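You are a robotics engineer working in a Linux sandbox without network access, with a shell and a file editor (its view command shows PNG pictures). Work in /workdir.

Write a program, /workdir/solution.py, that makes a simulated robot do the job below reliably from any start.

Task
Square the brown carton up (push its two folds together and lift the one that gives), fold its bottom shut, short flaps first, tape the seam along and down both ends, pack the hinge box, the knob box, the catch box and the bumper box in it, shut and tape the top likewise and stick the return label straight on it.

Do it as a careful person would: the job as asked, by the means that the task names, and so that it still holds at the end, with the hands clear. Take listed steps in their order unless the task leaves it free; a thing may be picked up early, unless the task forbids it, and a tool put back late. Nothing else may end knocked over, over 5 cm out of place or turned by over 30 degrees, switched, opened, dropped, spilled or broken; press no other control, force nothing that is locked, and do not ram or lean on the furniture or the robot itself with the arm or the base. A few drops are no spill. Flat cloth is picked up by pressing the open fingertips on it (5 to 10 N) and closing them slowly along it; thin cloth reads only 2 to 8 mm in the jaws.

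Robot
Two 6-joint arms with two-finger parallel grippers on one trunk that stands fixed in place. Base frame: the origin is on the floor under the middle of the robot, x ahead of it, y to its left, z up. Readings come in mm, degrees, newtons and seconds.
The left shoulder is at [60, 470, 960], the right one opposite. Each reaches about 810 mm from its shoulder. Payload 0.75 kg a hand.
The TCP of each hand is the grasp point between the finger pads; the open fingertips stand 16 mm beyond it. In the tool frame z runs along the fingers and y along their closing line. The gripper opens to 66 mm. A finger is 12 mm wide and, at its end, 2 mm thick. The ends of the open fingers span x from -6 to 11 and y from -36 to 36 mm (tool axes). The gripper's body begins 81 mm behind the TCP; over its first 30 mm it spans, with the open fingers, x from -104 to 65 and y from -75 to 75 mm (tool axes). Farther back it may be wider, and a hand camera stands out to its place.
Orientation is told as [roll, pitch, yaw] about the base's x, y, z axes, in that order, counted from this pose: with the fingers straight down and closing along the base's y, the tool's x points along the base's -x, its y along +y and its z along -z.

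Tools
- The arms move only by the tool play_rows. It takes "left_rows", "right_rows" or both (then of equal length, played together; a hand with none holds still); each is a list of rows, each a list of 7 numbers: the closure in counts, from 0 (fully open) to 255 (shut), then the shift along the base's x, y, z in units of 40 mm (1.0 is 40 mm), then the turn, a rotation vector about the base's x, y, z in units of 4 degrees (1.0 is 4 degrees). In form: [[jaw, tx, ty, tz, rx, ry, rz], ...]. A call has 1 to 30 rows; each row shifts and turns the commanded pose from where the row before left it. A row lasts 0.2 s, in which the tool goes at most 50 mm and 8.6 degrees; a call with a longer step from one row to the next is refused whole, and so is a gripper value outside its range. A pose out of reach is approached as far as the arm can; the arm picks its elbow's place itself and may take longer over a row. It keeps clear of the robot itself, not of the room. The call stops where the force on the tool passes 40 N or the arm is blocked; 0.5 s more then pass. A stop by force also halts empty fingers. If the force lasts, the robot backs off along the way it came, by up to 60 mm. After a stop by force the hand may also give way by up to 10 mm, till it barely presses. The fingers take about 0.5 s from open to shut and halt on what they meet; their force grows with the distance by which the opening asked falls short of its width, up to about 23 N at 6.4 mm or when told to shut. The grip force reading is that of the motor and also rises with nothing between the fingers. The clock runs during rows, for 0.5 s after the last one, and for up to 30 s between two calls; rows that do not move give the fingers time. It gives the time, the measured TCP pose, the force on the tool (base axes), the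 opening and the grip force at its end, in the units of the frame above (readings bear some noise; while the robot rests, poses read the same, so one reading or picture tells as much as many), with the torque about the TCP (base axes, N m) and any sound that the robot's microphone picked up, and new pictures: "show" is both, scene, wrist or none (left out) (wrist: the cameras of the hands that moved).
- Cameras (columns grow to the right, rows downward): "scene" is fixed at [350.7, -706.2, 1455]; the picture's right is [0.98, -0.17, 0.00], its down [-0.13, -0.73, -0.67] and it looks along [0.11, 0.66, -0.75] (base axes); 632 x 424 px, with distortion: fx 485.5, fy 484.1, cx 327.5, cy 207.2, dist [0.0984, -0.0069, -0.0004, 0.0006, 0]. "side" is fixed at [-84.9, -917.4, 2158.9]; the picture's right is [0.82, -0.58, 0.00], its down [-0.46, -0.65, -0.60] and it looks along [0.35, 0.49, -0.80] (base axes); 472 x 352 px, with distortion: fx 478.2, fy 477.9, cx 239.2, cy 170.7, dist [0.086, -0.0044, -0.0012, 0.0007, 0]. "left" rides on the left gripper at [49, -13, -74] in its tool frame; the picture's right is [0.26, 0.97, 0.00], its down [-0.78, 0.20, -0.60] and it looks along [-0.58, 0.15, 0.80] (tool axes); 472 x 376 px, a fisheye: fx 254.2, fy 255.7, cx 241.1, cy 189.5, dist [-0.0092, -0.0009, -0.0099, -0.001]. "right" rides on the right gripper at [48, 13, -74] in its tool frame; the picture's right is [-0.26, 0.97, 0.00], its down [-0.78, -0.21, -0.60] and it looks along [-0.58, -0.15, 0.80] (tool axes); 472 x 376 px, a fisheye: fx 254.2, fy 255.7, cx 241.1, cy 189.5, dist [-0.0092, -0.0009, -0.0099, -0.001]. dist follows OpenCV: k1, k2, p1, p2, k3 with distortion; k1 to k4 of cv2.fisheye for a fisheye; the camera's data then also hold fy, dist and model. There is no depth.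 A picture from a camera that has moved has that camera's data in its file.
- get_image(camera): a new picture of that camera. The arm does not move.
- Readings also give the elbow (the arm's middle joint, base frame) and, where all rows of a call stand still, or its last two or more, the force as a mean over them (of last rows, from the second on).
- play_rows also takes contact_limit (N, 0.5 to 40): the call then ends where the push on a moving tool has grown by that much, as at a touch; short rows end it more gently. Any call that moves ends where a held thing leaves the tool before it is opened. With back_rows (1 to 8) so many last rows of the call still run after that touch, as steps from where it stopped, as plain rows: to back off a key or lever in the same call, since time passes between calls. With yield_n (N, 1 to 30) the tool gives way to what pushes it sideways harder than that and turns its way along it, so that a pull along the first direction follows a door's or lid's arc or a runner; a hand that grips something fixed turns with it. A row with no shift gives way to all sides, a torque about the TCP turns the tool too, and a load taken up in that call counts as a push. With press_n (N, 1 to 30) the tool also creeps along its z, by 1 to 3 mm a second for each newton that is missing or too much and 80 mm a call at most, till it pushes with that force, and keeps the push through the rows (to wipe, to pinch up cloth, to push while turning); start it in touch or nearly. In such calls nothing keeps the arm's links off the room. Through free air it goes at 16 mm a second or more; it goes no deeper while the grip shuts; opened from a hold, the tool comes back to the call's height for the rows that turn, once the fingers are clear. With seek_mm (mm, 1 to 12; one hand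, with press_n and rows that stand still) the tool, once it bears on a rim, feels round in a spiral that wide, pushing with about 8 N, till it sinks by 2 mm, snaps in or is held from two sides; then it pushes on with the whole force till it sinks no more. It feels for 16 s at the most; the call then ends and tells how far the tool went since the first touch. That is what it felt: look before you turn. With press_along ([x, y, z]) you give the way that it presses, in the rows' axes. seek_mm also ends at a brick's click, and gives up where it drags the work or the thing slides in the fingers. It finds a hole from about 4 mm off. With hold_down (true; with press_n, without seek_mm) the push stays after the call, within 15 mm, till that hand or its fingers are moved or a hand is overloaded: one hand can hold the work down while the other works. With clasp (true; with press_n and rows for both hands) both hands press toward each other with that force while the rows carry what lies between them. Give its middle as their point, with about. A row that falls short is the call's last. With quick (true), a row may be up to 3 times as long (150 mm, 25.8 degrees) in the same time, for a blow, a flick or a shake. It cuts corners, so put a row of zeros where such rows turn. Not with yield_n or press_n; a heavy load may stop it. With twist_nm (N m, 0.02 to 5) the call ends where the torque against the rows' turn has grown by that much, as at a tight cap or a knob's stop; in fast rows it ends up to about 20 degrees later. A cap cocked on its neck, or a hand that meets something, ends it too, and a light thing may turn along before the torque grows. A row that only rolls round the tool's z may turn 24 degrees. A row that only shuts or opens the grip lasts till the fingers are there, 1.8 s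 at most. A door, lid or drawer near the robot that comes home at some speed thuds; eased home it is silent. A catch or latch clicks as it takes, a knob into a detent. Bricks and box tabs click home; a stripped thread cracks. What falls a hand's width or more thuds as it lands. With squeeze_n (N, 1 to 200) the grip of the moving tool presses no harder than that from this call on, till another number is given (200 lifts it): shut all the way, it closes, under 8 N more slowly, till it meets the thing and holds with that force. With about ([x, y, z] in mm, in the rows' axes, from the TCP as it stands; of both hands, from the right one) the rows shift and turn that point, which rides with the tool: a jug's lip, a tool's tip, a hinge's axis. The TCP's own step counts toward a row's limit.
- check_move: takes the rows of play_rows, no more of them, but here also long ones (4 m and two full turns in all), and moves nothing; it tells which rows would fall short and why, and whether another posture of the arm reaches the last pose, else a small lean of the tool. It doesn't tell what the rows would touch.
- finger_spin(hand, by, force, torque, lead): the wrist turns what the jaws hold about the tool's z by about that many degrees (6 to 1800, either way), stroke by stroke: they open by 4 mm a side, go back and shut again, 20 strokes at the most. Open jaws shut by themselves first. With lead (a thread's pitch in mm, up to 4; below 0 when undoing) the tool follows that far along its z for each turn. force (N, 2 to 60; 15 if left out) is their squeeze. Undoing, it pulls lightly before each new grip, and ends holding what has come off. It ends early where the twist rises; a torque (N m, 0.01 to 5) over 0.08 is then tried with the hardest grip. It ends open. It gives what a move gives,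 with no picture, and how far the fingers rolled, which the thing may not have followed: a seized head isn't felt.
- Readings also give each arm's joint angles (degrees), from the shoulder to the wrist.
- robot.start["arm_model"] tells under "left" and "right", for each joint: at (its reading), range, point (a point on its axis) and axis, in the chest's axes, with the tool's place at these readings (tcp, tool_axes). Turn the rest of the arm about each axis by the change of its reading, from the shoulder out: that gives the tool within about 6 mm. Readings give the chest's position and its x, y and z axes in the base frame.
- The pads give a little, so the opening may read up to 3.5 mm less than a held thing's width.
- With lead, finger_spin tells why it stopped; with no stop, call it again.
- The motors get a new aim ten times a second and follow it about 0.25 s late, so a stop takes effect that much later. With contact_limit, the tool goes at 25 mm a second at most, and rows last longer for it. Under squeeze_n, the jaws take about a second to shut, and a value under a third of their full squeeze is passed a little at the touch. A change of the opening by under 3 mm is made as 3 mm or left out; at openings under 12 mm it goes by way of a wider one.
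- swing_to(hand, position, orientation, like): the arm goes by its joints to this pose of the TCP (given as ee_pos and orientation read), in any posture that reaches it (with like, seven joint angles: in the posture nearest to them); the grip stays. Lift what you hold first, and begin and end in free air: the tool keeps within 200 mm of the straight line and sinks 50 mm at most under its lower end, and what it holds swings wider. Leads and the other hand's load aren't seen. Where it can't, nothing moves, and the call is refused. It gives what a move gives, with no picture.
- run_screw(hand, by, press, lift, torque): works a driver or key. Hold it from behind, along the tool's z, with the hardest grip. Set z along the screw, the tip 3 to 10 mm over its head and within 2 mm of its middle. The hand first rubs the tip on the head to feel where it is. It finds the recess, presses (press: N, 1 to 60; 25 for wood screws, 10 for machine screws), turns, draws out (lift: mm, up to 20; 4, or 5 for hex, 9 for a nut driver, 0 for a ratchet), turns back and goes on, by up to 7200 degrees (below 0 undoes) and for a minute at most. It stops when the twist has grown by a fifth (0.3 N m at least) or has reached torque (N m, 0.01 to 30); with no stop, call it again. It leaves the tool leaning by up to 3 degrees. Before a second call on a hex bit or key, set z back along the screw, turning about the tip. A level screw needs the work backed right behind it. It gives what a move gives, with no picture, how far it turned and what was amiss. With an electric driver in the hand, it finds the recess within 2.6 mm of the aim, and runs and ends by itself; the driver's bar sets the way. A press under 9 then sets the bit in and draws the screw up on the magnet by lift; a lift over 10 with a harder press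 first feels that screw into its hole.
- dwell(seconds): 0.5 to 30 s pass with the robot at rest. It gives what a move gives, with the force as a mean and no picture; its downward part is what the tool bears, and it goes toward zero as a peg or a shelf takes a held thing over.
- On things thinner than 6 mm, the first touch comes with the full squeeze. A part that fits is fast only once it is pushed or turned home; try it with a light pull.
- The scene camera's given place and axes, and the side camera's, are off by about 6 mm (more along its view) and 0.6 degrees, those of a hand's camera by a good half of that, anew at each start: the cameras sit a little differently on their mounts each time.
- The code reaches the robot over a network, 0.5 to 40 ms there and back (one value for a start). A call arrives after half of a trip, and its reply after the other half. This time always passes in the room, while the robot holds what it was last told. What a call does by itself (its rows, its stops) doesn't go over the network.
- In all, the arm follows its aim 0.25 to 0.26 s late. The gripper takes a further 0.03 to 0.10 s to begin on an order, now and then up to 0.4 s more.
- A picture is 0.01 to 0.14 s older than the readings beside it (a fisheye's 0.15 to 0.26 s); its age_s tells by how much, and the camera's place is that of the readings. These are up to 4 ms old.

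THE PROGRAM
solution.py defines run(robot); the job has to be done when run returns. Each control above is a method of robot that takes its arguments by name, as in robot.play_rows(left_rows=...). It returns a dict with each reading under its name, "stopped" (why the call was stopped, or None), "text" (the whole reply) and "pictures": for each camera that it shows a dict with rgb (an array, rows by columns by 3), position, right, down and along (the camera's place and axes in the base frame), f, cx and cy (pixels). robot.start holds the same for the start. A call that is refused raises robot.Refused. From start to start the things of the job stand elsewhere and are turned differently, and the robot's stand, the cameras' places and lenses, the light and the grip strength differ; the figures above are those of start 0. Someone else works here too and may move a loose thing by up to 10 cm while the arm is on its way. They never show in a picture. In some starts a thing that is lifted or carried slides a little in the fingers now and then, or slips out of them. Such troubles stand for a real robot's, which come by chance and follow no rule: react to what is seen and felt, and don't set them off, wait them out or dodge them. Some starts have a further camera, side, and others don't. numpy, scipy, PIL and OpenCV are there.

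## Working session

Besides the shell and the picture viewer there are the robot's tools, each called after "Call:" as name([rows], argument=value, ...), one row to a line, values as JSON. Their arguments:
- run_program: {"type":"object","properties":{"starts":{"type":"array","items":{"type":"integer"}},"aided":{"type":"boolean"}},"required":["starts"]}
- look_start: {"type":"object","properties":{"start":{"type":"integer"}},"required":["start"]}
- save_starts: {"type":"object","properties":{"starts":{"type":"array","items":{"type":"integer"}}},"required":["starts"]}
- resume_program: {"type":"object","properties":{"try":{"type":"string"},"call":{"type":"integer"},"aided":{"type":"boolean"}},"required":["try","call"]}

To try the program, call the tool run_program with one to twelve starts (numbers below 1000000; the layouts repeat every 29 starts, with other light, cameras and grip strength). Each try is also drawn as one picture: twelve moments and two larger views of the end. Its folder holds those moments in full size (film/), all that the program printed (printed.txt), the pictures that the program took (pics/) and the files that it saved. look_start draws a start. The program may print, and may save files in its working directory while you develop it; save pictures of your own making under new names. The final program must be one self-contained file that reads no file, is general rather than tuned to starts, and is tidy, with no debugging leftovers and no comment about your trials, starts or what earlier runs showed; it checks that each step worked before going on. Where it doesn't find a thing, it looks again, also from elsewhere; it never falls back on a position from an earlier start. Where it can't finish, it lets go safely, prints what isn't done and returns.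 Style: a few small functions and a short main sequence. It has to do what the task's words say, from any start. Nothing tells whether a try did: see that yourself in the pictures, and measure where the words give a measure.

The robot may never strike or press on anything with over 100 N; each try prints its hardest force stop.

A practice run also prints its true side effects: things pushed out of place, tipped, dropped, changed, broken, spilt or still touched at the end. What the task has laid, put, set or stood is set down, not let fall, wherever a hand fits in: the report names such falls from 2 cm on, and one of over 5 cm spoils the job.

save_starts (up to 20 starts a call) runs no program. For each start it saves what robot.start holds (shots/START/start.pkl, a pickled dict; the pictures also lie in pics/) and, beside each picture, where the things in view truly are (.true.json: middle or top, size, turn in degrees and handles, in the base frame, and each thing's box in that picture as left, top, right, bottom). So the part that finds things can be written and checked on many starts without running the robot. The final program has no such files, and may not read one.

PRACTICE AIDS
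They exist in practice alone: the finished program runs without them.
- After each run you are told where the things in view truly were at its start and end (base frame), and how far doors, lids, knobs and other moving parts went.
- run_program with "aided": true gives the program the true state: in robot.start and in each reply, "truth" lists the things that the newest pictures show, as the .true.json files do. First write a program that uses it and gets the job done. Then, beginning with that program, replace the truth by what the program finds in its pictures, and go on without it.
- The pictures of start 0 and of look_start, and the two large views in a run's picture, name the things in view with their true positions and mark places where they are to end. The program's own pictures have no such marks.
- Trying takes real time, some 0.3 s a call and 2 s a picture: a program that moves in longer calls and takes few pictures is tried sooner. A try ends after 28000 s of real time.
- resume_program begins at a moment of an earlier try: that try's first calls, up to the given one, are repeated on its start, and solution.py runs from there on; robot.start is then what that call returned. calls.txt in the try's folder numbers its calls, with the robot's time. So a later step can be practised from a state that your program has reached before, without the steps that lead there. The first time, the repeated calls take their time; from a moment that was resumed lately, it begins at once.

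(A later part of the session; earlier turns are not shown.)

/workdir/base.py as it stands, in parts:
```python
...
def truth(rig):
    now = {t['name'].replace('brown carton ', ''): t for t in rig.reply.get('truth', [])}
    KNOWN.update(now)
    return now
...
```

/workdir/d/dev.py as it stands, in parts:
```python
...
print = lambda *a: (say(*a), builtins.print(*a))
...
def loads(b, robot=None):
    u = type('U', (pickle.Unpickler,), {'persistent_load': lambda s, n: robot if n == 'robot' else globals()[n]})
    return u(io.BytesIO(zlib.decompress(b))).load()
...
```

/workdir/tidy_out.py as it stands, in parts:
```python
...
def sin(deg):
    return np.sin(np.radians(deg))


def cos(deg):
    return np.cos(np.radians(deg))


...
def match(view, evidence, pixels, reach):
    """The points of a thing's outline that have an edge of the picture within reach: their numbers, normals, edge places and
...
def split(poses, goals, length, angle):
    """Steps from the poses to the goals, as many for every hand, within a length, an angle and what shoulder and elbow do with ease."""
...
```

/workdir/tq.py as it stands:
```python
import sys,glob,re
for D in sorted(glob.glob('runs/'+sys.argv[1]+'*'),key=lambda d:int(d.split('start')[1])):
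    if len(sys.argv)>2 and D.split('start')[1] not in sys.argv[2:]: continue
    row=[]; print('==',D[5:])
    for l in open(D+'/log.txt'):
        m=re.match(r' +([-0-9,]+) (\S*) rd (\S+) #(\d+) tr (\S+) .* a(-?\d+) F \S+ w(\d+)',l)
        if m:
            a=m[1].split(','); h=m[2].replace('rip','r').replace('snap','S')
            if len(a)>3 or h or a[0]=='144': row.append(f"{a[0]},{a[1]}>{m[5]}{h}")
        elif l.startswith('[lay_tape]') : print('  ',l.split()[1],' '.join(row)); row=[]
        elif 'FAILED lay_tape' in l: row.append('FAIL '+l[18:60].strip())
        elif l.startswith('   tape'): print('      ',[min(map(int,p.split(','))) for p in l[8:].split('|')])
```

View /workdir/v/a.png

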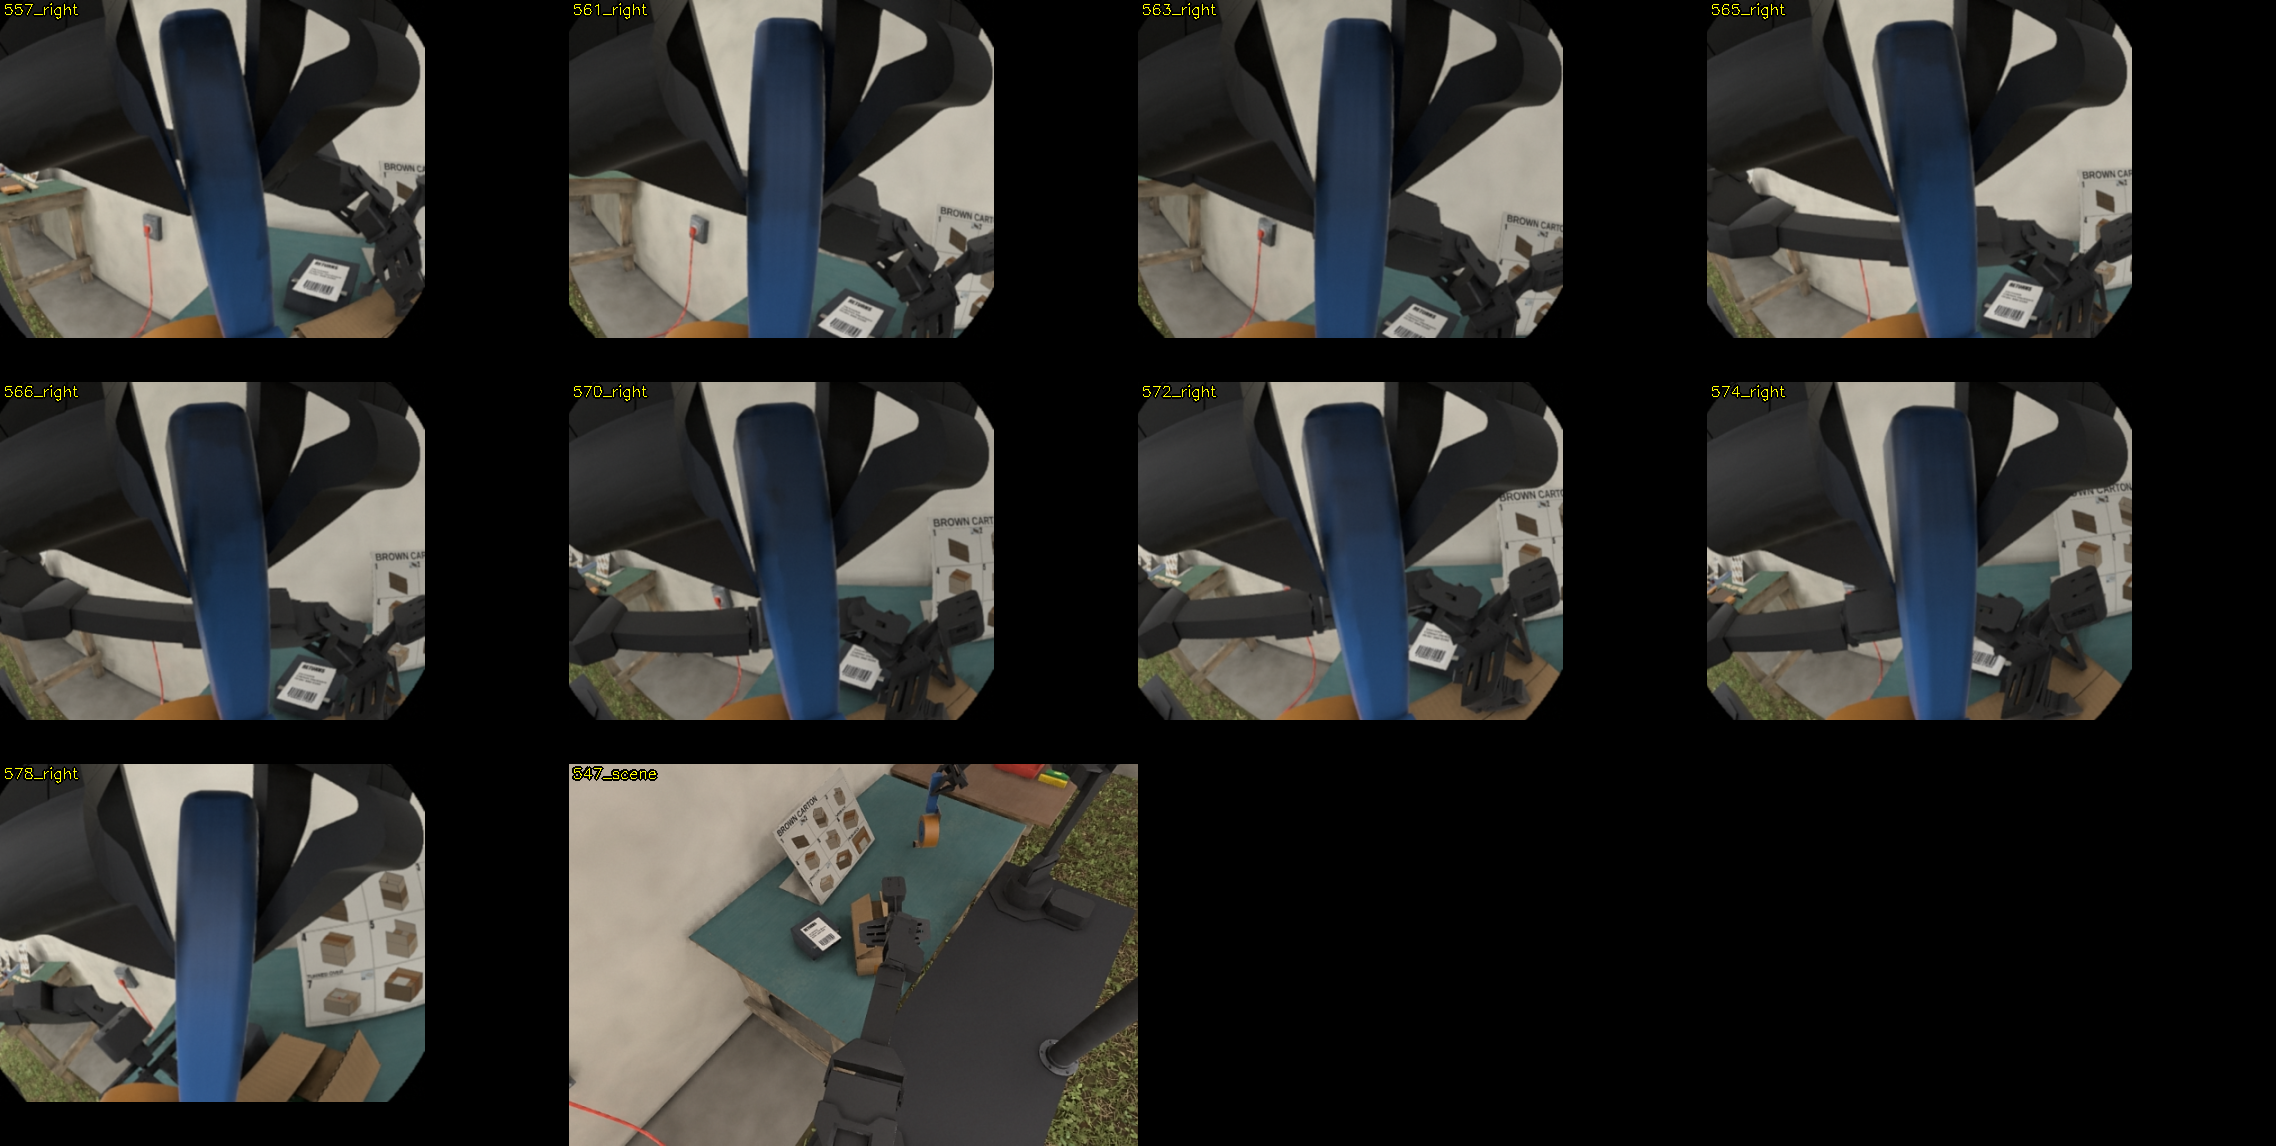

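```bash
cd /workdir && for r in 110 111 112 113 114 117 118; do python3 tq.py $r 2>/dev/null | awk '/^==/{n=$2} /-105,14>.*-105,14>/{print n, $0}' | cut -c1-300; done; echo; cat pk.py | head -30; python3 - <<'E'
import json
for l in open('runs/118_start28/truth.jsonl'):
    r=json.loads(l)
    if 425<=r['call']<=458:
        T={t['name'].replace('brown carton ',''):t for t in (r['truth'] or [])}
        print(r['call'],r['fn'],r['where'][:2],r['cam'],r['heard'],r.get('left_gripper_width'),r.get('right_gripper_width'),{k[:5]:round(t['now']) for k,t in T.items() if 'top flap' in k}, {k[:3]:(t['centre'],t['tilt']) for k,t in T.items() if k=='catch box' or k=='hinge box'})
E
```

```text
117_start25    #641 -126,-38>-126,13,-44rSr -126,-24>-126,10,-27r -126,-10>-127,9,-19 -126,26>-139,0,15r -105,14>-125,-8,-9r -105,14>-94,2,13r -66,14>-55,-5,13r FAIL a move was stopped: out of reach
117_start34    #397 -126,-38>-125,-2,-38r -126,-24>-124,-6,-22 -126,-10>-127,-7,-10r -105,14>-125,-12,-4 -105,14>-100,-8,13r -66,14>-64,-8,13r 90,14>95,-2,13rrr 144,0>155,-7,-1 126,-22>96,-10,13r 126,-49>91,-10,13
118_start27    #217 -126,-38>-126,-2,-40r -126,-24>-126,6,-27r -126,-14>-126,6,-14r -105,14>-124,1,-8r -105,14>-92,7,14 -66,14>-59,4,13r 90,14>104,-1,13rrr 144,0>162,-3,2 126,-28>126,1,-24r 126,-51>127,0,-51

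import json,sys,numpy as np,glob
for D in sorted(glob.glob('runs/'+sys.argv[1]+'*')):
  print(D[5:]); I=None
  for l in open(D+'/truth.jsonl'):
    r=json.loads(l)
    T={t['name'].replace('brown carton ',''):t for t in r['truth'] or []}
    if 'left wall' in T and 'right wall' in T:
        p,q=np.array(T['left wall']['centre']),np.array(T['right wall']['centre']); I=((p+q)/2,np.arctan2(*(q-p)[1::-1]))
    w=r['where'][0].split(':')[0]
    if I and ((w in('stow','push_aside','see_packed') and len(sys.argv)>2 and not r['cam']) or (w=='see_packed' and r['cam']=='right')):
        c,a=I; u=np.array([np.cos(a),np.sin(a)]); v=np.array([-u[1],u[0]]); f=lambda p:'%.0f,%.0f,%.0f'%((np.array(p[:2])-c[:2])@u,(np.array(p[:2])-c[:2])@v,p[2]-740)
        print(' ',r['call'],r['where'][0],'C%.0f,%.0f'%tuple(c[:2]),'tcp',f(r.get('right_ee_pos',c)),'w%.0f'%r.get('right_gripper_width',0),*[n[0]+':'+f(t['centre'])+' y%.0f'%((t['yaw']-np.degrees(a))%180-90)+(' t%d'%t['tilt'] if t['tilt'] else '') for n,t in T.items() if n.endswith(' box') and np.linalg.norm(np.array(t['centre'][:2])-c[:2])<120])
425 play_rows ['stow:24', 'pack_box:8'] None None 66.0 66.0 {'front': -49, 'back ': -1, 'left ': 1, 'right': 0} {'hin': ([393.0, -93.0, 772.0], 43), 'cat': ([363.0, -55.0, 761.0], 0)}
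426 play_rows ['packed:3', 'stow:25'] None None 66.0 66.0 {'back ': -1, 'left ': 1, 'right': 0, 'front': -49} {'hin': ([393.0, -93.0, 772.0], 43), 'cat': ([363.0, -55.0, 761.0], 0)}
427 get_image ['packed:4', 'stow:25'] right None None None {'back ': -1, 'left ': 1, 'right': 0, 'front': -49} {'hin': ([393.0, -93.0, 772.0], 43), 'cat': ([363.0, -55.0, 761.0], 0)}
428 get_image ['packed:4', 'stow:25'] scene None None None {'back ': -1, 'left ': 1, 'right': 0, 'front': -49} {'hin': ([393.0, -93.0, 772.0], 43), 'cat': ([363.0, -55.0, 761.0], 0)}
429 get_image ['packed:4', 'stow:25'] side None None None {'back ': -1, 'left ': 1, 'right': 0, 'front': -49} {'hin': ([393.0, -93.0, 772.0], 43), 'cat': ([363.0, -55.0, 761.0], 0)}
430 play_rows ['view_carton:1', 'see_upright:2'] None None 66.0 66.0 {'left ': 1, 'back ': -1, 'right': 0, 'front': -49} {'hin': ([393.0, -93.0, 772.0], 43), 'cat': ([363.0, -55.0, 761.0], 0)}
431 get_image ['view_carton:2', 'see_upright:2'] left None None None {'left ': 1, 'back ': -1, 'right': 0, 'front': -49} {'hin': ([393.0, -93.0, 772.0], 43), 'cat': ([363.0, -55.0, 761.0], 0)}
432 get_image ['view_carton:2', 'see_upright:2'] right None None None {'left ': 1, 'back ': -1, 'right': 0, 'front': -49} {'hin': ([393.0, -93.0, 772.0], 43), 'cat': ([363.0, -55.0, 761.0], 0)}
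433 get_image ['view_carton:2', 'see_upright:2'] scene None None None {'left ': 1, 'back ': -1, 'right': 0, 'front': -49} {'hin': ([393.0, -93.0, 772.0], 43), 'cat': ([363.0, -55.0, 761.0], 0)}
434 get_image ['view_carton:2', 'see_upright:2'] side None None None {'left ': 1, 'back ': -1, 'right': 0, 'front': -49} {'hin': ([393.0, -93.0, 772.0], 43), 'cat': ([363.0, -55.0, 761.0], 0)}
435 play_rows ['carry_carton:3', 'line_up:8'] None None 0.0 0.0 {'left ': 1, 'right': 0, 'back ': -1, 'front': -49} {'hin': ([393.0, -93.0, 772.0], 43), 'cat': ([363.0, -55.0, 761.0], 0)}
436 play_rows ['carry_carton:4', 'line_up:8'] None None 0.0 0.0 {'right': 0, 'left ': 1, 'back ': -1, 'front': -49} {'hin': ([393.0, -93.0, 772.0], 43), 'cat': ([363.0, -55.0, 761.0], 0)}
437 play_rows ['carry_carton:5', 'line_up:8'] None None 0.0 0.0 {'left ': 1, 'right': 0, 'back ': -1, 'front': -49} {'hin': ([393.0, -92.0, 772.0], 43), 'cat': ([362.0, -55.0, 761.0], 0)}
438 play_rows ['carry_carton:8', 'line_up:8'] None None 0.0 0.0 {'left ': 1, 'right': 0, 'back ': -1, 'front': -49} {'hin': ([393.0, -93.0, 772.0], 43), 'cat': ([362.0, -55.0, 762.0], 0)}
439 play_rows ['carry_carton:8', 'line_up:8'] None None 0.0 0.0 {'left ': 1, 'right': 0, 'back ': -1, 'front': -49} {'hin': ([389.0, -70.0, 772.0], 42), 'cat': ([359.0, -32.0, 761.0], 0)}
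440 play_rows ['carry_carton:8', 'line_up:8'] None None 0.0 0.0 {'left ': 1, 'right': 0, 'back ': -1, 'front': -49} {'hin': ([387.0, -44.0, 772.0], 42), 'cat': ([357.0, -5.0, 761.0], 0)}
441 play_rows ['carry_carton:8', 'line_up:8'] None None 0.0 0.0 {'left ': 1, 'right': 0, 'back ': -1, 'front': -49} {'hin': ([387.0, -43.0, 772.0], 42), 'cat': ([357.0, -5.0, 761.0], 0)}
442 play_rows ['carry_carton:12', 'line_up:8'] None None 0.0 0.0 {'left ': 1, 'right': 0, 'back ': -1, 'front': -49} {'hin': ([387.0, -43.0, 772.0], 42), 'cat': ([357.0, -4.0, 761.0], 0)}
443 play_rows ['view_carton:1', 'see_upright:2'] None None 66.0 66.0 {'left ': 1, 'back ': -1, 'right': 0, 'front': -49} {'hin': ([387.0, -43.0, 772.0], 42), 'cat': ([357.0, -4.0, 761.0], 0)}
444 get_image ['view_carton:2', 'see_upright:2'] left None None None {'left ': 1, 'back ': -1, 'right': 0, 'front': -49} {'hin': ([387.0, -43.0, 772.0], 42), 'cat': ([357.0, -4.0, 761.0], 0)}
445 get_image ['view_carton:2', 'see_upright:2'] right None None None {'left ': 1, 'back ': -1, 'right': 0, 'front': -49} {'hin': ([387.0, -43.0, 772.0], 42), 'cat': ([357.0, -4.0, 761.0], 0)}
446 get_image ['view_carton:2', 'see_upright:2'] scene None None None {'left ': 1, 'back ': -1, 'right': 0, 'front': -49} {'hin': ([387.0, -43.0, 772.0], 42), 'cat': ([357.0, -4.0, 761.0], 0)}
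447 get_image ['view_carton:2', 'see_upright:2'] side None None None {'left ': 1, 'back ': -1, 'right': 0, 'front': -49} {'hin': ([387.0, -43.0, 772.0], 42), 'cat': ([357.0, -4.0, 761.0], 0)}
448 play_rows ['fold_short_flaps:9', 'shut:7'] None None 66.0 66.0 {'right': 0, 'left ': 1, 'back ': -1, 'front': -49} {'hin': ([387.0, -43.0, 772.0], 42), 'cat': ([357.0, -4.0, 761.0], 0)}
449 play_rows ['fold_short_flaps:10', 'shut:7'] None None 62.4 62.2 {'left ': 120, 'right': 127, 'back ': -1} {'hin': ([386.0, -43.0, 771.0], 42), 'cat': ([357.0, -4.0, 761.0], 0)}
450 play_rows ['fold_short_flaps:14', 'shut:7'] None None 54.0 50.2 {'left ': 120, 'right': 138, 'back ': -1} {'hin': ([386.0, -42.0, 771.0], 42), 'cat': ([357.0, -4.0, 761.0], 0)}
451 play_rows ['fold_short_flaps:14', 'shut:7'] None None 54.0 36.4 {'right': 146, 'left ': 120, 'back ': -1} {'hin': ([386.0, -42.0, 771.0], 42), 'cat': ([357.0, -4.0, 761.0], 0)}
452 dwell ['fold_short_flaps:15', 'shut:7'] None None 54.0 36.0 {'right': 148, 'left ': 121, 'back ': -1} {'hin': ([387.0, -42.0, 771.0], 41), 'cat': ([356.0, -3.0, 761.0], 0)}
453 play_rows ['fold_short_flaps:17', 'shut:7'] None None 66.0 66.0 {'left ': 73, 'right': 90, 'back ': -1, 'front': -49} {'hin': ([384.0, -39.0, 771.0], 41), 'cat': ([354.0, 0.0, 761.0], 0)}
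454 play_rows ['fold_short_flaps:18', 'shut:7'] None None 66.0 66.0 {'left ': 73, 'right': 90, 'back ': -1, 'front': -49} {'hin': ([384.0, -39.0, 771.0], 41), 'cat': ([354.0, 0.0, 761.0], 0)}
455 play_rows ['view_carton:1', 'see_upright:2'] None None 66.0 66.0 {'back ': -1, 'left ': 73, 'front': -49, 'right': 90} {'hin': ([384.0, -39.0, 771.0], 41), 'cat': ([354.0, 0.0, 761.0], 0)}
456 get_image ['view_carton:2', 'see_upright:2'] left None None None {'back ': -1, 'left ': 73, 'front': -49, 'right': 90} {'hin': ([384.0, -39.0, 771.0], 41), 'cat': ([354.0, 0.0, 761.0], 0)}
457 get_image ['view_carton:2', 'see_upright:2'] right None None None {'back ': -1, 'left ': 73, 'front': -49, 'right': 90} {'hin': ([384.0, -39.0, 771.0], 41), 'cat': ([354.0, 0.0, 761.0], 0)}
458 get_image ['view_carton:2', 'see_upright:2'] scene None None None {'back ': -1, 'left ': 73, 'front': -49, 'right': 90} {'hin': ([384.0, -39.0, 771.0], 41), 'cat': ([354.0, 0.0, 761.0], 0)}
```

```bash
cd /workdir && cat > pk2.py <<'E'
import json,sys,numpy as np,glob
for D in sorted(glob.glob('runs/'+sys.argv[1]+'*')):
  I=None; out=[]; K={}
  for l in open(D+'/truth.jsonl'):
    r=json.loads(l)
    T={t['name'].replace('brown carton ',''):t for t in r['truth'] or []}
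    if 'left wall' in T and 'right wall' in T:
        p,q=np.array(T['left wall']['centre']),np.array(T['right wall']['centre']); I=((p+q)/2,np.arctan2(*(q-p)[1::-1]))
    w=r['where'][0].split(':')[0]
    if I and ((w in('stow','push_aside') and len(sys.argv)>2 and not r['cam']) or (w=='packed' and r['cam']=='right')):
        c,a=I; u=np.array([np.cos(a),np.sin(a)]); v=np.array([-u[1],u[0]]); f=lambda p:'%.0f,%.0f,%.0f'%((np.array(p[:2])-c[:2])@u,(np.array(p[:2])-c[:2])@v,p[2]-740)
        bs={n[0]:f(t['centre'])+' y%.0f'%((t['yaw']-np.degrees(a))%180-90)+(' T%d'%t['tilt'] if t['tilt'] else '') for n,t in T.items() if n.endswith(' box') and np.linalg.norm(np.array(t['centre'][:2])-c[:2])<120}
        if len(sys.argv)>2: print(' ',r['call'],r['where'][0],'C%.0f,%.0f'%tuple(c[:2]),'tcp',f(r.get('right_ee_pos',c)),'w%.0f'%r.get('right_gripper_width',0),bs)
        else:
            out+=[k+':'+b for k,b in bs.items() if k not in K]; K.update(bs)
  if len(sys.argv)<3: print(D[5:].ljust(12),' | '.join(o.ljust(19) for o in out))
E
python3 pk2.py 117; python3 pk2.py 118; python3 pk2.py 118_start28 1 | head -42
```

```text
117_start24  c:-84,29,21 y-7     | b:86,29,19 y8       | h:-40,17,22 y-3     | k:24,13,26 y-1 T6  
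117_start25  c:-83,35,21 y-8     | b:82,37,20 y12 T1   | h:-40,22,22 y-2     | k:22,20,26 y0 T5   
117_start26  c:-84,29,22 y-6     | b:85,34,19 y10      | h:-39,15,22 y3      | k:23,17,26 y-0 T5  
117_start27  
117_start28  
117_start29  c:-84,26,21 y-7     | b:83,36,19 y13      | h:-39,17,22 y1      | k:23,18,26 y1 T5   
117_start30  c:-85,26,21 y-5     | b:85,34,19 y9       | h:-41,17,22 y1      | k:23,17,26 y1 T5   
117_start32  c:-84,27,21 y-6     | b:85,37,19 y10      | h:-39,15,22 y-2     | k:26,17,26 y1 T6   
117_start33  c:-85,29,21 y-6     | b:83,37,19 y9       | h:-40,20,22 y-0     | k:23,13,26 y-0 T5  
117_start34  c:-80,26,21 y-8     | b:84,31,19 y9       | h:-35,13,22 y-1 T8  | k:28,14,27 y0 T6   
117_start35  
117_start39  c:-85,31,21 y-4     | b:85,36,19 y10      | h:-40,16,22 y0      | k:23,16,26 y0 T5   
118_start25  c:-86,32,21 y-5     | b:84,34,19 y11      | h:-39,17,22 y2      | k:24,17,26 y1 T6   
118_start27  c:-82,27,23 y-9 T2  | b:86,32,20 y7 T2    | h:-34,13,22 y1 T8   | k:27,14,27 y-1 T6  
118_start28  c:-78,28,21 y-7     | b:85,32,19 y10      | h:-38,26,32 y-2 T43 | k:24,18,26 y0 T5   
118_start29  c:-84,27,21 y-8     | b:85,30,19 y11      | h:-39,17,22 y-1     | k:23,18,26 y1 T5   
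118_start34  c:-81,23,21 y-8     | b:83,35,19 y12      | h:-32,13,22 y1 T7   | k:26,13,26 y-1 T6  
118_start35  c:-80,27,21 y-9     | b:87,32,20 y6       | h:-33,15,22 y1 T8   | k:25,15,26 y0 T6   
118_start40  c:-85,28,21 y-6     | b:85,32,19 y9       | h:-40,16,22 y-1     | k:23,18,26 y0 T5   
118_start41  c:-86,27,21 y-3     | b:85,37,19 y9       | h:-40,12,22 y2      | k:22,17,26 y1 T5   
118_start42  c:-85,28,21 y-7     | b:86,35,19 y7       | h:-38,17,22 y-2     | k:25,19,26 y0 T6   
118_start43  c:-84,24,21 y-7 T180 | b:86,32,19 y9       | h:-37,16,22 y2      | k:25,17,26 y-1 T6  
118_start44  c:-84,28,21 y-7     | b:81,34,19 y10      | h:-40,17,22 y-2     | k:21,15,26 y0 T5   
118_start45  c:-85,28,21 y-5     | b:86,40,19 y7       | h:-37,18,22 y3      | k:28,17,26 y-1 T6  
  296 stow:6 C395,-143 tcp 4,29,235 w43 {'c': '2,23,223 y0'}
  300 stow:11 C395,-143 tcp 3,29,224 w43 {'c': '1,23,212 y0'}
  301 stow:15 C395,-143 tcp -28,31,83 w43 {'c': '-29,26,71 y1'}
  302 stow:17 C395,-143 tcp -26,29,33 w43 {'c': '-26,23,21 y1'}
  303 stow:19 C395,-143 tcp -26,29,34 w54 {'c': '-24,24,20 y1 T6'}
  304 stow:20 C395,-143 tcp -24,30,66 w54 {'c': '-24,24,20 y1 T6'}
  305 push_aside:5 C395,-143 tcp -25,30,66 w0 {'c': '-24,24,20 y1 T6'}
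  306 push_aside:7 C395,-143 tcp -25,31,68 w0 {'c': '-24,24,20 y1 T6'}
  307 push_aside:8 C395,-143 tcp -25,31,68 w0 {'c': '-24,24,20 y1 T6'}
  308 push_aside:9 C394,-142 tcp 3,24,75 w0 {'c': '-78,28,21 y-7'}
  309 push_aside:12 C394,-142 tcp 3,24,76 w0 {'c': '-78,28,21 y-7'}
  310 stow:24 C394,-142 tcp 4,31,219 w66 {'c': '-78,28,21 y-7'}
  312 packed:4 C394,-142 tcp 0,0,52 w0 {'c': '-78,28,21 y-7'}
  335 stow:6 C394,-142 tcp 3,29,233 w38 {'c': '-78,28,21 y-7', 'b': '1,25,220 y2'}
  339 stow:11 C394,-142 tcp 3,32,219 w38 {'c': '-78,28,21 y-7', 'b': '0,28,207 y1'}
  340 stow:15 C394,-142 tcp 27,28,80 w38 {'c': '-78,28,21 y-7', 'b': '27,24,67 y1'}
  341 stow:17 C394,-141 tcp 26,30,32 w38 {'c': '-77,27,21 y-8', 'b': '26,27,19 y0'}
  342 stow:19 C394,-141 tcp 26,30,32 w50 {'c': '-77,27,21 y-8', 'b': '25,27,18 y0 T7'}
  343 stow:20 C394,-141 tcp 27,33,58 w50 {'c': '-77,27,21 y-8', 'b': '25,27,18 y0 T7'}
  344 push_aside:5 C394,-141 tcp 27,34,59 w0 {'c': '-77,27,21 y-8', 'b': '25,27,18 y0 T7'}
  345 push_aside:9 C395,-141 tcp 1,26,72 w0 {'c': '-78,27,21 y-8', 'b': '85,32,19 y10'}
  346 stow:24 C395,-141 tcp 2,31,216 w66 {'c': '-78,27,21 y-8', 'b': '85,32,19 y10'}
  348 packed:4 C395,-141 tcp 0,0,52 w0 {'c': '-78,27,21 y-8', 'b': '85,32,19 y10'}
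  371 stow:6 C395,-141 tcp 3,31,236 w49 {'h': '1,16,224 y1', 'c': '-78,27,21 y-8', 'b': '85,32,19 y10'}
  375 stow:11 C395,-141 tcp 4,30,227 w49 {'h': '2,15,214 y1', 'c': '-78,27,21 y-8', 'b': '85,32,19 y10'}
  376 stow:15 C395,-141 tcp -28,27,84 w49 {'h': '-30,13,71 y1', 'c': '-78,27,21 y-8', 'b': '85,32,19 y10'}
  377 stow:17 C397,-138 tcp -29,36,60 w50 {'h': '-30,22,48 y1 T3', 'c': '-77,29,21 y-8 T1', 'b': '85,32,19 y9'}
  378 stow:19 C397,-138 tcp -28,34,51 w60 {'h': '-26,22,32 y1 T44', 'c': '-77,29,21 y-8', 'b': '85,32,19 y9'}
  379 stow:20 C397,-138 tcp -26,28,70 w60 {'h': '-25,23,32 y1 T44', 'c': '-77,27,21 y-8', 'b': '85,32,19 y9'}
  380 push_aside:5 C397,-138 tcp -28,31,78 w0 {'h': '-24,23,32 y1 T42', 'c': '-78,27,21 y-8', 'b': '85,32,19 y9'}
  381 push_aside:7 C397,-138 tcp -28,31,79 w0 {'h': '-24,23,32 y1 T42', 'c': '-78,27,21 y-8', 'b': '85,32,19 y9'}
  382 push_aside:8 C397,-138 tcp -28,31,79 w0 {'h': '-24,23,32 y1 T42', 'c': '-78,27,21 y-8', 'b': '85,32,19 y9'}
  383 push_aside:9 C397,-138 tcp -0,24,79 w0 {'h': '-37,26,32 y-3 T43', 'c': '-86,27,21 y-3', 'b': '85,32,19 y9'}
  384 push_aside:12 C397,-138 tcp 0,25,79 w0 {'h': '-38,26,32 y-2 T43', 'c': '-86,27,21 y-2', 'b': '85,33,19 y10'}
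  385 stow:24 C397,-138 tcp 2,31,227 w66 {'h': '-38,26,32 y-2 T43', 'c': '-86,27,21 y-2', 'b': '85,33,19 y10'}
  387 packed:4 C397,-138 tcp 0,0,52 w0 {'h': '-38,26,32 y-2 T43', 'c': '-86,27,21 y-2', 'b': '85,33,19 y10'}
  416 stow:6 C397,-138 tcp 2,27,246 w51 {'h': '-38,26,32 y-2 T43', 'k': '1,12,225 y2 T1', 'c': '-86,27,21 y-2', 'b': '85,33,19 y10'}
  420 stow:11 C397,-138 tcp 2,31,233 w51 {'h': '-38,26,32 y-2 T43', 'k': '0,17,212 y2', 'c': '-86,27,21 y-2', 'b': '85,33,19 y10'}
  421 stow:15 C397,-138 tcp 28,32,98 w51 {'h': '-38,26,32 y-2 T43', 'k': '27,18,76 y1', 'c': '-86,27,21 y-2', 'b': '85,33,19 y10'}
  422 stow:17 C397,-138 tcp 25,32,49 w51 {'h': '-38,26,32 y-2 T43', 'k': '26,18,27 y1', 'c': '-86,27,21 y-2', 'b': '85,33,19 y10'}
  423 stow:19 C397,-138 tcp 26,31,48 w62 {'h': '-37,26,32 y-3 T43', 'k': '24,18,26 y0 T5', 'c': '-86,27,21 y-3', 'b': '85,32,19 y9'}
  424 stow:20 C397,-138 tcp 27,33,78 w62 {'h': '-37,26,32 y-3 T43', 'k': '24,18,26 y0 T5', 'c': '-86,27,21 y-3', 'b': '85,32,19 y9'}
```

```bash
cd /workdir && cat > t_mt.py <<'E'
import sys,glob,re
for D in sorted(glob.glob('runs/11[3478]_*')):
    L=[l for l in open(D+'/log.txt')]
    for i,l in enumerate(L):
        if l.startswith('   -105,14,'):
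            g=lambda l:re.match(r' +([-0-9,]+) (\S*) rd (\S+) #(\d+) tr (\S+) .* a(-?\d+) F \S+ w(\d+)',l)
            pre=[g(x) for x in L[max(0,i-3):i] if g(x)]; m=g(l); n=g(L[i+1]) or g(L[i+2])
            held=[x for x in L[max(0,i-6):i] if x.startswith('   held')]
            if m and pre: print(D[5:].ljust(12),m[4],'pre rd',pre[-1][3].ljust(11),'tr',pre[-1][5].ljust(12),'a',pre[-1][6],'| rd',m[3].ljust(11),'tr',m[5].ljust(12),m[2].ljust(7),'|',n and (n[1][:3],n[3],n[5],n[2]), held and held[-1].split()[2:5:2])
E
python3 t_mt.py | cut -c1-190
```

```text
113_start2   480 pre rd -104,-2,24  tr -98,1,25     a 49 | rd -110,3,12   tr -101,-1,13   rip     | ('-66', '-74,0,13', '-64,-3,14', 'rip') ['0.75/51', 'a50']
114_start12  152 pre rd -106,-1,23  tr -105,4,25    a 40 | rd -108,-2,11  tr -105,-1,13   snaprip | None ['0.79/43', 'a42']
114_start12  211 pre rd -105,-3,21  tr -104,-3,24   a 47 | rd -110,-1,11  tr -107,-4,13   rip     | ('-66', '-71,0,12', '-74,1,13', 'rip') ['0.77/48', 'a47']
114_start12  525 pre rd -107,-2,19  tr -104,-1,21   a 44 | rd -111,-2,12  tr -106,-3,13   rip     | ('-66', '-77,-3,13', '-71,-3,14', 'rip') ['0.69/43', 'a45']
114_start13  193 pre rd -105,2,27   tr -100,10,31   a 41 | rd -108,-2,10  tr -102,3,14    rip     | ('-66', '-68,-2,10', '-63,2,13', 'rip') ['0.81/68', 'a43']
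114_start13  512 pre rd -103,-3,24  tr -98,1,27     a 43 | rd -109,-1,10  tr -102,0,13    rip     | ('-66', '-71,-1,11', '-65,1,13', 'rip') ['0.78/56', 'a45']
114_start15  129 pre rd -104,-1,20  tr -103,8,20    a 47 | rd -110,-0,12  tr -106,6,13    rip     | ('-66', '-77,-0,12', '-73,4,13', 'rip') ['0.83/85', 'a49']
114_start15  777 pre rd -106,1,29   tr -106,7,29    a 56 | rd -111,5,11   tr -103,7,13    snaprip | None ['0.86/82', 'a58']
114_start15  834 pre rd -106,-2,21  tr -103,-1,21   a 52 | rd -111,-0,13  tr -104,-4,13   rip     | ('-66', '-75,-2,14', '-70,-4,13', 'rip') ['0.83/78', 'a52']
114_start16  226 pre rd -105,-1,22  tr -98,12,25    a 47 | rd -107,-2,11  tr -97,10,13    rip     | ('-66', '-73,-2,11', '-64,6,13', 'rip') ['0.89/55', 'a49']
114_start16  544 pre rd -104,-3,22  tr -97,-0,24    a 46 | rd -108,-1,11  tr -100,-1,13   rip     | ('-66', '-71,-3,11', '-62,-0,13', 'rip') ['0.82/48', 'a46']
114_start17  162 pre rd -104,-3,25  tr -101,11,27   a 48 | rd -108,-2,11  tr -100,11,14   rip     | ('-66', '-74,-2,12', '-67,10,13', 'rip') ['0.86/89', 'a51']
114_start17  477 pre rd -103,-2,21  tr -97,4,22     a 50 | rd -111,2,12   tr -101,1,13    rip     | ('-66', '-72,-1,12', '-65,3,13', 'rip') ['0.84/73', 'a51']
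114_start18  173 pre rd -105,0,24   tr -99,14,23    a 49 | rd -109,-1,14  tr -103,11,13   rip     | ('-66', '-75,-1,15', '-67,10,13', 'rip') ['0.85/67', 'a53']
114_start18  476 pre rd -103,-4,20  tr -96,5,19     a 52 | rd -110,3,14   tr -100,4,13    snaprip | None ['0.89/79', 'a54']
114_start18  535 pre rd -105,-3,20  tr -99,-0,18    a 52 | rd -109,2,15   tr -98,1,13     rip     | ('-66', '-74,1,15', '-64,0,13', 'rip') ['0.88/70', 'a54']
114_start19  167 pre rd -105,-4,19  tr -98,8,20     a 47 | rd -110,-2,13  tr -101,5,13    rip     | ('-66', '-75,-4,13', '-66,4,13', 'rip') ['0.68/51', 'a49']
114_start19  525 pre rd -105,-3,19  tr -99,5,20     a 48 | rd -111,3,13   tr -102,4,13    rip     | ('-66', '-74,-1,13', '-64,1,13', 'rip') ['0.70/57', 'a50']
114_start21  164 pre rd -105,-2,19  tr -100,10,21   a 43 | rd -109,0,11   tr -104,8,13    rip     | ('-66', '-75,-1,12', '-67,6,13', 'rip') ['0.81/71', 'a45']
114_start21  499 pre rd -104,-2,21  tr -100,2,23    a 42 | rd -108,-3,12  tr -104,-4,13   rip     | ('-66', '-71,-2,12', '-67,-3,14', 'rip') ['0.87/72', 'a44']
114_start22  151 pre rd -103,0,26   tr -96,13,29    a 47 | rd -108,-1,11  tr -98,10,13    rip     | ('-66', '-71,-1,11', '-62,9,13', 'rip') ['0.73/45', 'a49']
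117_start24  154 pre rd -106,-1,23  tr -101,-0,25   a 47 | rd -110,-2,12  tr -101,-4,13   snaprip | None ['0.65/43', 'a48']
117_start24  213 pre rd -106,-2,24  tr -101,-3,25   a 48 | rd -110,-2,12  tr -104,-4,13   rip     | ('-66', '-75,-2,13', '-68,-5,13', 'rip') ['0.73/46', 'a49']
117_start24  541 pre rd -104,-3,19  tr -94,14,21    a 46 | rd -109,0,12   tr -95,14,14            | ('-66', '-73,-0,13', '-59,14,13', 'rip') ['0.67/38', 'a51']
117_start24  609 pre rd -103,-2,22  tr -96,-3,21    a 47 | rd -111,1,13   tr -99,-7,13    rip     | ('-66', '-74,-1,13', '-63,-7,13', 'rip') ['0.74/43', 'a49']
117_start25  173 pre rd -108,0,23   tr -107,14,23   a 47 | rd -112,1,14   tr -108,9,13    rip     | ('-66', '-76,-2,14', '-72,7,13', 'rip') ['0.87/80', 'a49']
117_start25  240 pre rd -105,-1,22  tr -104,10,20   a 49 | rd -109,0,14   tr -105,8,14    rip     | ('-66', '-74,-1,14', '-71,8,14', 'rip') ['0.87/79', 'a52']
117_start25  563 pre rd -107,0,20   tr -105,8,20    a 52 | rd -113,5,14   tr -108,7,13    rip     | ('-66', '-102,-3,14', '-106,7,13', '') ['0.85/87', 'a54']
117_start25  631 pre rd -105,-2,20  tr -110,1,20    a 51 | rd -122,-11,-8 tr -125,-8,-9   rip     | ('-12', '-125,-1,23', '-110,1,23', '') ['0.88/88', 'a53']
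117_start25  638 pre rd -106,-2,20  tr -92,1,18     a 52 | rd -111,6,14   tr -94,2,13     rip     | ('-66', '-73,-1,14', '-55,-5,13', 'rip') ['0.86/87', 'a53']
117_start25  701 pre rd -105,-4,20  tr -104,2,18    a 48 | rd -113,2,14   tr -106,2,13    rip     | ('-66', '-80,-3,14', '-84,4,14', 'rip') ['0.89/77', 'a50']
117_start26  170 pre rd -104,1,26   tr -103,11,26   a 39 | rd -108,-3,13  tr -105,7,13    rip     | ('-66', '-68,-3,13', '-65,4,13', 'rip') ['0.80/75', 'a41']
117_start26  481 pre rd -105,2,26   tr -106,10,26   a 39 | rd -108,-2,13  tr -107,7,13    rip     | ('-66', '-68,-3,13', '-67,3,13', 'rip') ['0.76/71', 'a41']
117_start29  168 pre rd -104,-1,20  tr -100,10,24   a 46 | rd -108,-2,10  tr -101,8,13    rip     | ('-66', '-73,-2,11', '-65,6,13', 'rip') ['0.83/49', 'a48']
117_start29  474 pre rd -104,-4,21  tr -99,-1,23    a 45 | rd -110,1,11   tr -101,-2,13   snaprip | None ['0.77/45', 'a47']
117_start29  531 pre rd -105,-2,19  tr -100,6,23    a 42 | rd -111,2,10   tr -100,2,13    rip     | ('-66', '-74,-2,11', '-65,0,13', 'rip') ['0.56/30', 'a44']
117_start29  612 pre rd -105,-0,23  tr -98,4,26     a 41 | rd -109,3,11   tr -101,-0,13   rip     | ('-66', '-72,-1,11', '-62,-2,13', 'rip') ['0.68/41', 'a44']
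117_start29  701 pre rd -105,-1,19  tr -101,-5,22   a 41 | rd -109,0,11   tr -101,-6,14   rip     | ('-66', '-72,-1,11', '-64,-6,13', 'rip') ['0.66/33', 'a42']
117_start30  152 pre rd -107,-2,22  tr -105,6,23    a 41 | rd -110,-2,12  tr -103,4,13    rip     | ('-66', '-72,-3,12', '-67,4,13', 'rip') ['0.85/77', 'a42']
117_start30  459 pre rd -105,-2,21  tr -104,4,21    a 42 | rd -108,-1,13  tr -105,2,13    rip     | ('-66', '-75,-2,13', '-70,1,13', 'rip') ['0.82/77', 'a44']
117_start32  172 pre rd -106,-3,24  tr -101,5,26    a 46 | rd -109,-4,12  tr -102,4,13    rip     | ('-66', '-74,-4,12', '-66,2,13', 'rip') ['0.88/82', 'a49']
117_start32  500 pre rd -104,-3,21  tr -102,4,21    a 49 | rd -108,-1,12  tr -102,-0,13   rip     | ('-66', '-73,-3,13', '-67,-2,13', 'rip') ['0.82/82', 'a52']
117_start33  197 pre rd -107,-1,21  tr -104,7,20    a 53 | rd -111,0,14   tr -106,6,12    rip     | ('-66', '-80,-1,14', '-76,7,13', 'rip') ['0.85/92', 'a54']
117_start33  507 pre rd -102,-1,25  tr -98,5,24     a 49 | rd -110,1,15   tr -102,5,13    rip     | ('-66', '-77,-1,15', '-69,0,13', 'rip') ['0.86/81', 'a52']
117_start34  207 pre rd -104,0,20   tr -100,-4,22   a 48 | rd -109,-1,11  tr -105,-6,13   rip     | ('-66', '-74,-0,12', '-70,-3,13', 'rip') ['0.71/44', 'a49']
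117_start34  290 pre rd -105,-1,20  tr -100,-3,22   a 50 | rd -109,-3,11  tr -102,-9,14   rip     | ('-66', '-74,-3,11', '-67,-9,13', 'rip') ['0.78/47', 'a51']
117_start34  373 pre rd -104,-2,20  tr -114,-1,22   a 46 | rd -116,-12,-6 tr -125,-12,-4          | ('-12', '-125,-2,22', '-116,-1,25', '') ['0.71/45', 'a48']
117_start34  380 pre rd -104,-2,19  tr -98,-5,22    a 46 | rd -108,-3,10  tr -100,-8,13   rip     | ('-66', '-73,-2,11', '-64,-8,13', 'rip') ['0.67/40', 'a47']
117_start34  478 pre rd -108,-4,23  tr -105,-0,26   a 46 | rd -111,-7,11  tr -106,-6,13   rip     | ('-66', '-74,-6,11', '-70,-6,13', 'rip') ['0.72/46', 'a48']
117_start34  786 pre rd -105,-2,24  tr -103,-10,26  a 46 | rd -113,-0,11  tr -107,-10,13  rip     | ('-66', '-72,-2,11', '-65,-9,13', 'rip') ['0.66/32', 'a47']
117_start35  187 pre rd -107,-3,24  tr -101,11,23   a 48 | rd -112,-3,14  tr -102,8,14    rip     | ('-66', '-75,-4,15', '-65,6,13', 'rip') ['0.75/48', 'a51']
117_start35  272 pre rd -104,0,19   tr -90,14,17    a 45 | rd -109,2,15   tr -92,11,14    rip     | ('-66', '-79,2,15', '-64,10,14', 'rip') ['0.80/48', 'a50']
117_start35  413 pre rd -105,-1,26  tr -96,7,25     a 44 | rd -110,1,15   tr -98,4,13     snaprip | None ['0.74/40', 'a47']
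117_start39  190 pre rd -105,-1,26  tr -102,13,25   a 48 | rd -108,-2,13  tr -102,8,13    rip     | ('-66', '-70,-2,13', '-63,7,13', 'rip') ['0.91/78', 'a50']
117_start39  496 pre rd -105,1,24   tr -106,6,23    a 46 | rd -112,2,14   tr -107,4,13    rip     | ('-66', '-73,1,14', '-67,3,13', 'rip') ['0.83/61', 'a46']
118_start25  183 pre rd -106,-2,24  tr -103,9,23    a 48 | rd -112,-4,14  tr -105,1,13    rip     | ('-66', '-73,-5,14', '-69,1,14', 'rip') ['0.86/85', 'a50']
118_start25  508 pre rd -106,-2,25  tr -105,3,23    a 43 | rd -107,-4,14  tr -104,1,13    rip     | ('-66', '-69,-7,14', '-65,-1,13', 'rip') ['0.86/75', 'a45']
118_start27  189 pre rd -105,-2,23  tr -110,12,21   a 51 | rd -121,-13,-5 tr -124,1,-8    rip     | ('-12', '-127,-1,27', '-112,14,25', '') ['0.87/87', 'a52']
118_start27  196 pre rd -104,-3,22  tr -91,9,20     a 51 | rd -109,-3,15  tr -92,7,14             | ('-66', '-74,-5,15', '-59,4,13', 'rip') ['0.87/90', 'a52']
118_start27  312 pre rd -105,1,34   tr -104,-1,29   a 49 | rd -111,3,17   tr -105,-4,13   rip     | ('-66', '-81,1,17', '-78,-5,12', 'rip') ['0.82/86', 'a49']
118_start27  637 pre rd -105,2,20   tr -105,0,18    a 51 | rd -110,3,16   tr -106,-0,13   rip     | ('-66', '-76,-1,15', '-71,-4,13', 'rip') ['0.81/88', 'a51']
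118_start28  197 pre rd -105,-1,26  tr -101,14,27   a 49 | rd -111,-3,13  tr -107,10,13   rip     | ('-66', '-76,-5,14', '-71,7,13', 'rip') ['0.89/45', 'a54']
118_start29  170 pre rd -103,-2,23  tr -97,9,27     a 44 | rd -107,-3,10  tr -97,6,13     rip     | ('-66', '-71,-5,11', '-63,3,13', 'rip') ['0.85/46', 'a46']
118_start29  476 pre rd -102,-2,20  tr -96,5,22     a 44 | rd -106,-2,11  tr -97,2,13     rip     | ('-66', '-72,-4,11', '-64,-1,13', 'rip') ['0.73/36', 'a46']
118_start34  220 pre rd -104,-0,19  tr -101,-4,22   a 45 | rd -108,-1,10  tr -102,-8,13   rip     | ('-66', '-74,-3,11', '-68,-10,13', 'rip') ['0.76/45', 'a46']
118_start34  524 pre rd -104,-1,20  tr -100,-5,21   a 48 | rd -108,0,12   tr -101,-8,14   rip     | ('-66', '-74,-3,12', '-66,-10,13', 'rip') ['0.71/40', 'a50']
118_start35  188 pre rd -106,-3,23  tr -98,6,21     a 47 | rd -110,-3,15  tr -100,7,13    rip     | ('-66', '-76,-5,15', '-66,3,13', 'rip') ['0.86/54', 'a50']
118_start35  496 pre rd -105,-3,23  tr -98,6,21     a 49 | rd -112,3,15   tr -101,4,13    rip     | ('-66', '-77,-0,15', '-67,2,13', 'rip') ['0.76/52', 'a52']
118_start40  167 pre rd -104,-1,31  tr -100,12,32   a 46 | rd -111,2,12   tr -103,12,13   rip     | ('-66', '-76,0,12', '-70,7,13', 'rip') ['0.89/84', 'a48']
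118_start40  475 pre rd -105,2,21   tr -101,10,21   a 46 | rd -109,0,13   tr -101,7,13    rip     | ('-66', '-75,-2,13', '-70,6,13', 'rip') ['0.87/76', 'a49']
118_start41  154 pre rd -108,-4,21  tr -106,5,21    a 48 | rd -111,-4,14  tr -106,2,13    rip     | ('-66', '-79,-5,14', '-76,-0,13', 'rip') ['0.83/82', 'a49']
118_start41  464 pre rd -104,-3,21  tr -102,-3,21   a 48 | rd -109,-1,14  tr -103,-5,14   rip     | ('-66', '-73,-3,14', '-69,-4,14', 'rip') ['0.86/86', 'a49']
118_start42  211 pre rd -104,-3,25  tr -96,6,26     a 48 | rd -109,-1,12  tr -101,2,14    rip     | ('-66', '-74,-1,13', '-67,0,13', 'rip') ['0.87/57', 'a50']
118_start42  521 pre rd -103,-2,20  tr -97,10,21    a 55 | rd -109,3,13   tr -100,11,14   rip     | ('-66', '-75,1,14', '-67,8,14', 'rip') ['0.71/50', 'a58']
118_start43  152 pre rd -106,-4,21  tr -104,4,22    a 53 | rd -109,-5,12  tr -104,3,13    rip     | ('-66', '-76,-6,12', '-70,-1,13', 'rip') ['0.89/81', 'a55']
118_start43  514 pre rd -106,-2,21  tr -103,2,22    a 51 | rd -110,-3,12  tr -105,-1,14   rip     | ('-66', '-75,-6,12', '-69,-5,14', 'rip') ['0.82/75', 'a53']
118_start44  129 pre rd -106,-0,20  tr -105,3,20    a 51 | rd -111,-1,12  tr -107,-1,13   rip     | ('-66', '-76,-4,13', '-71,-3,13', 'rip') ['0.72/47', 'a51']
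118_start44  494 pre rd -103,-1,21  tr -100,-0,21   a 50 | rd -108,-4,13  tr -101,-8,13   rip     | ('-66', '-75,-5,13', '-68,-8,13', 'rip') ['0.66/45', 'a51']
118_start45  226 pre rd -108,-1,19  tr -103,-3,22   a 42 | rd -111,-3,11  tr -103,-6,14   rip     | ('-66', '-76,-6,11', '-70,-10,14', 'rip') ['0.72/39', 'a41']
118_start45  532 pre rd -105,-0,25  tr -106,-11,28  a 39 | rd -119,-9,4   tr -118,-24,8           | ('-66', '-91,-12,7', '-111,-23,11', '') ['0.66/37', 'a36']
```

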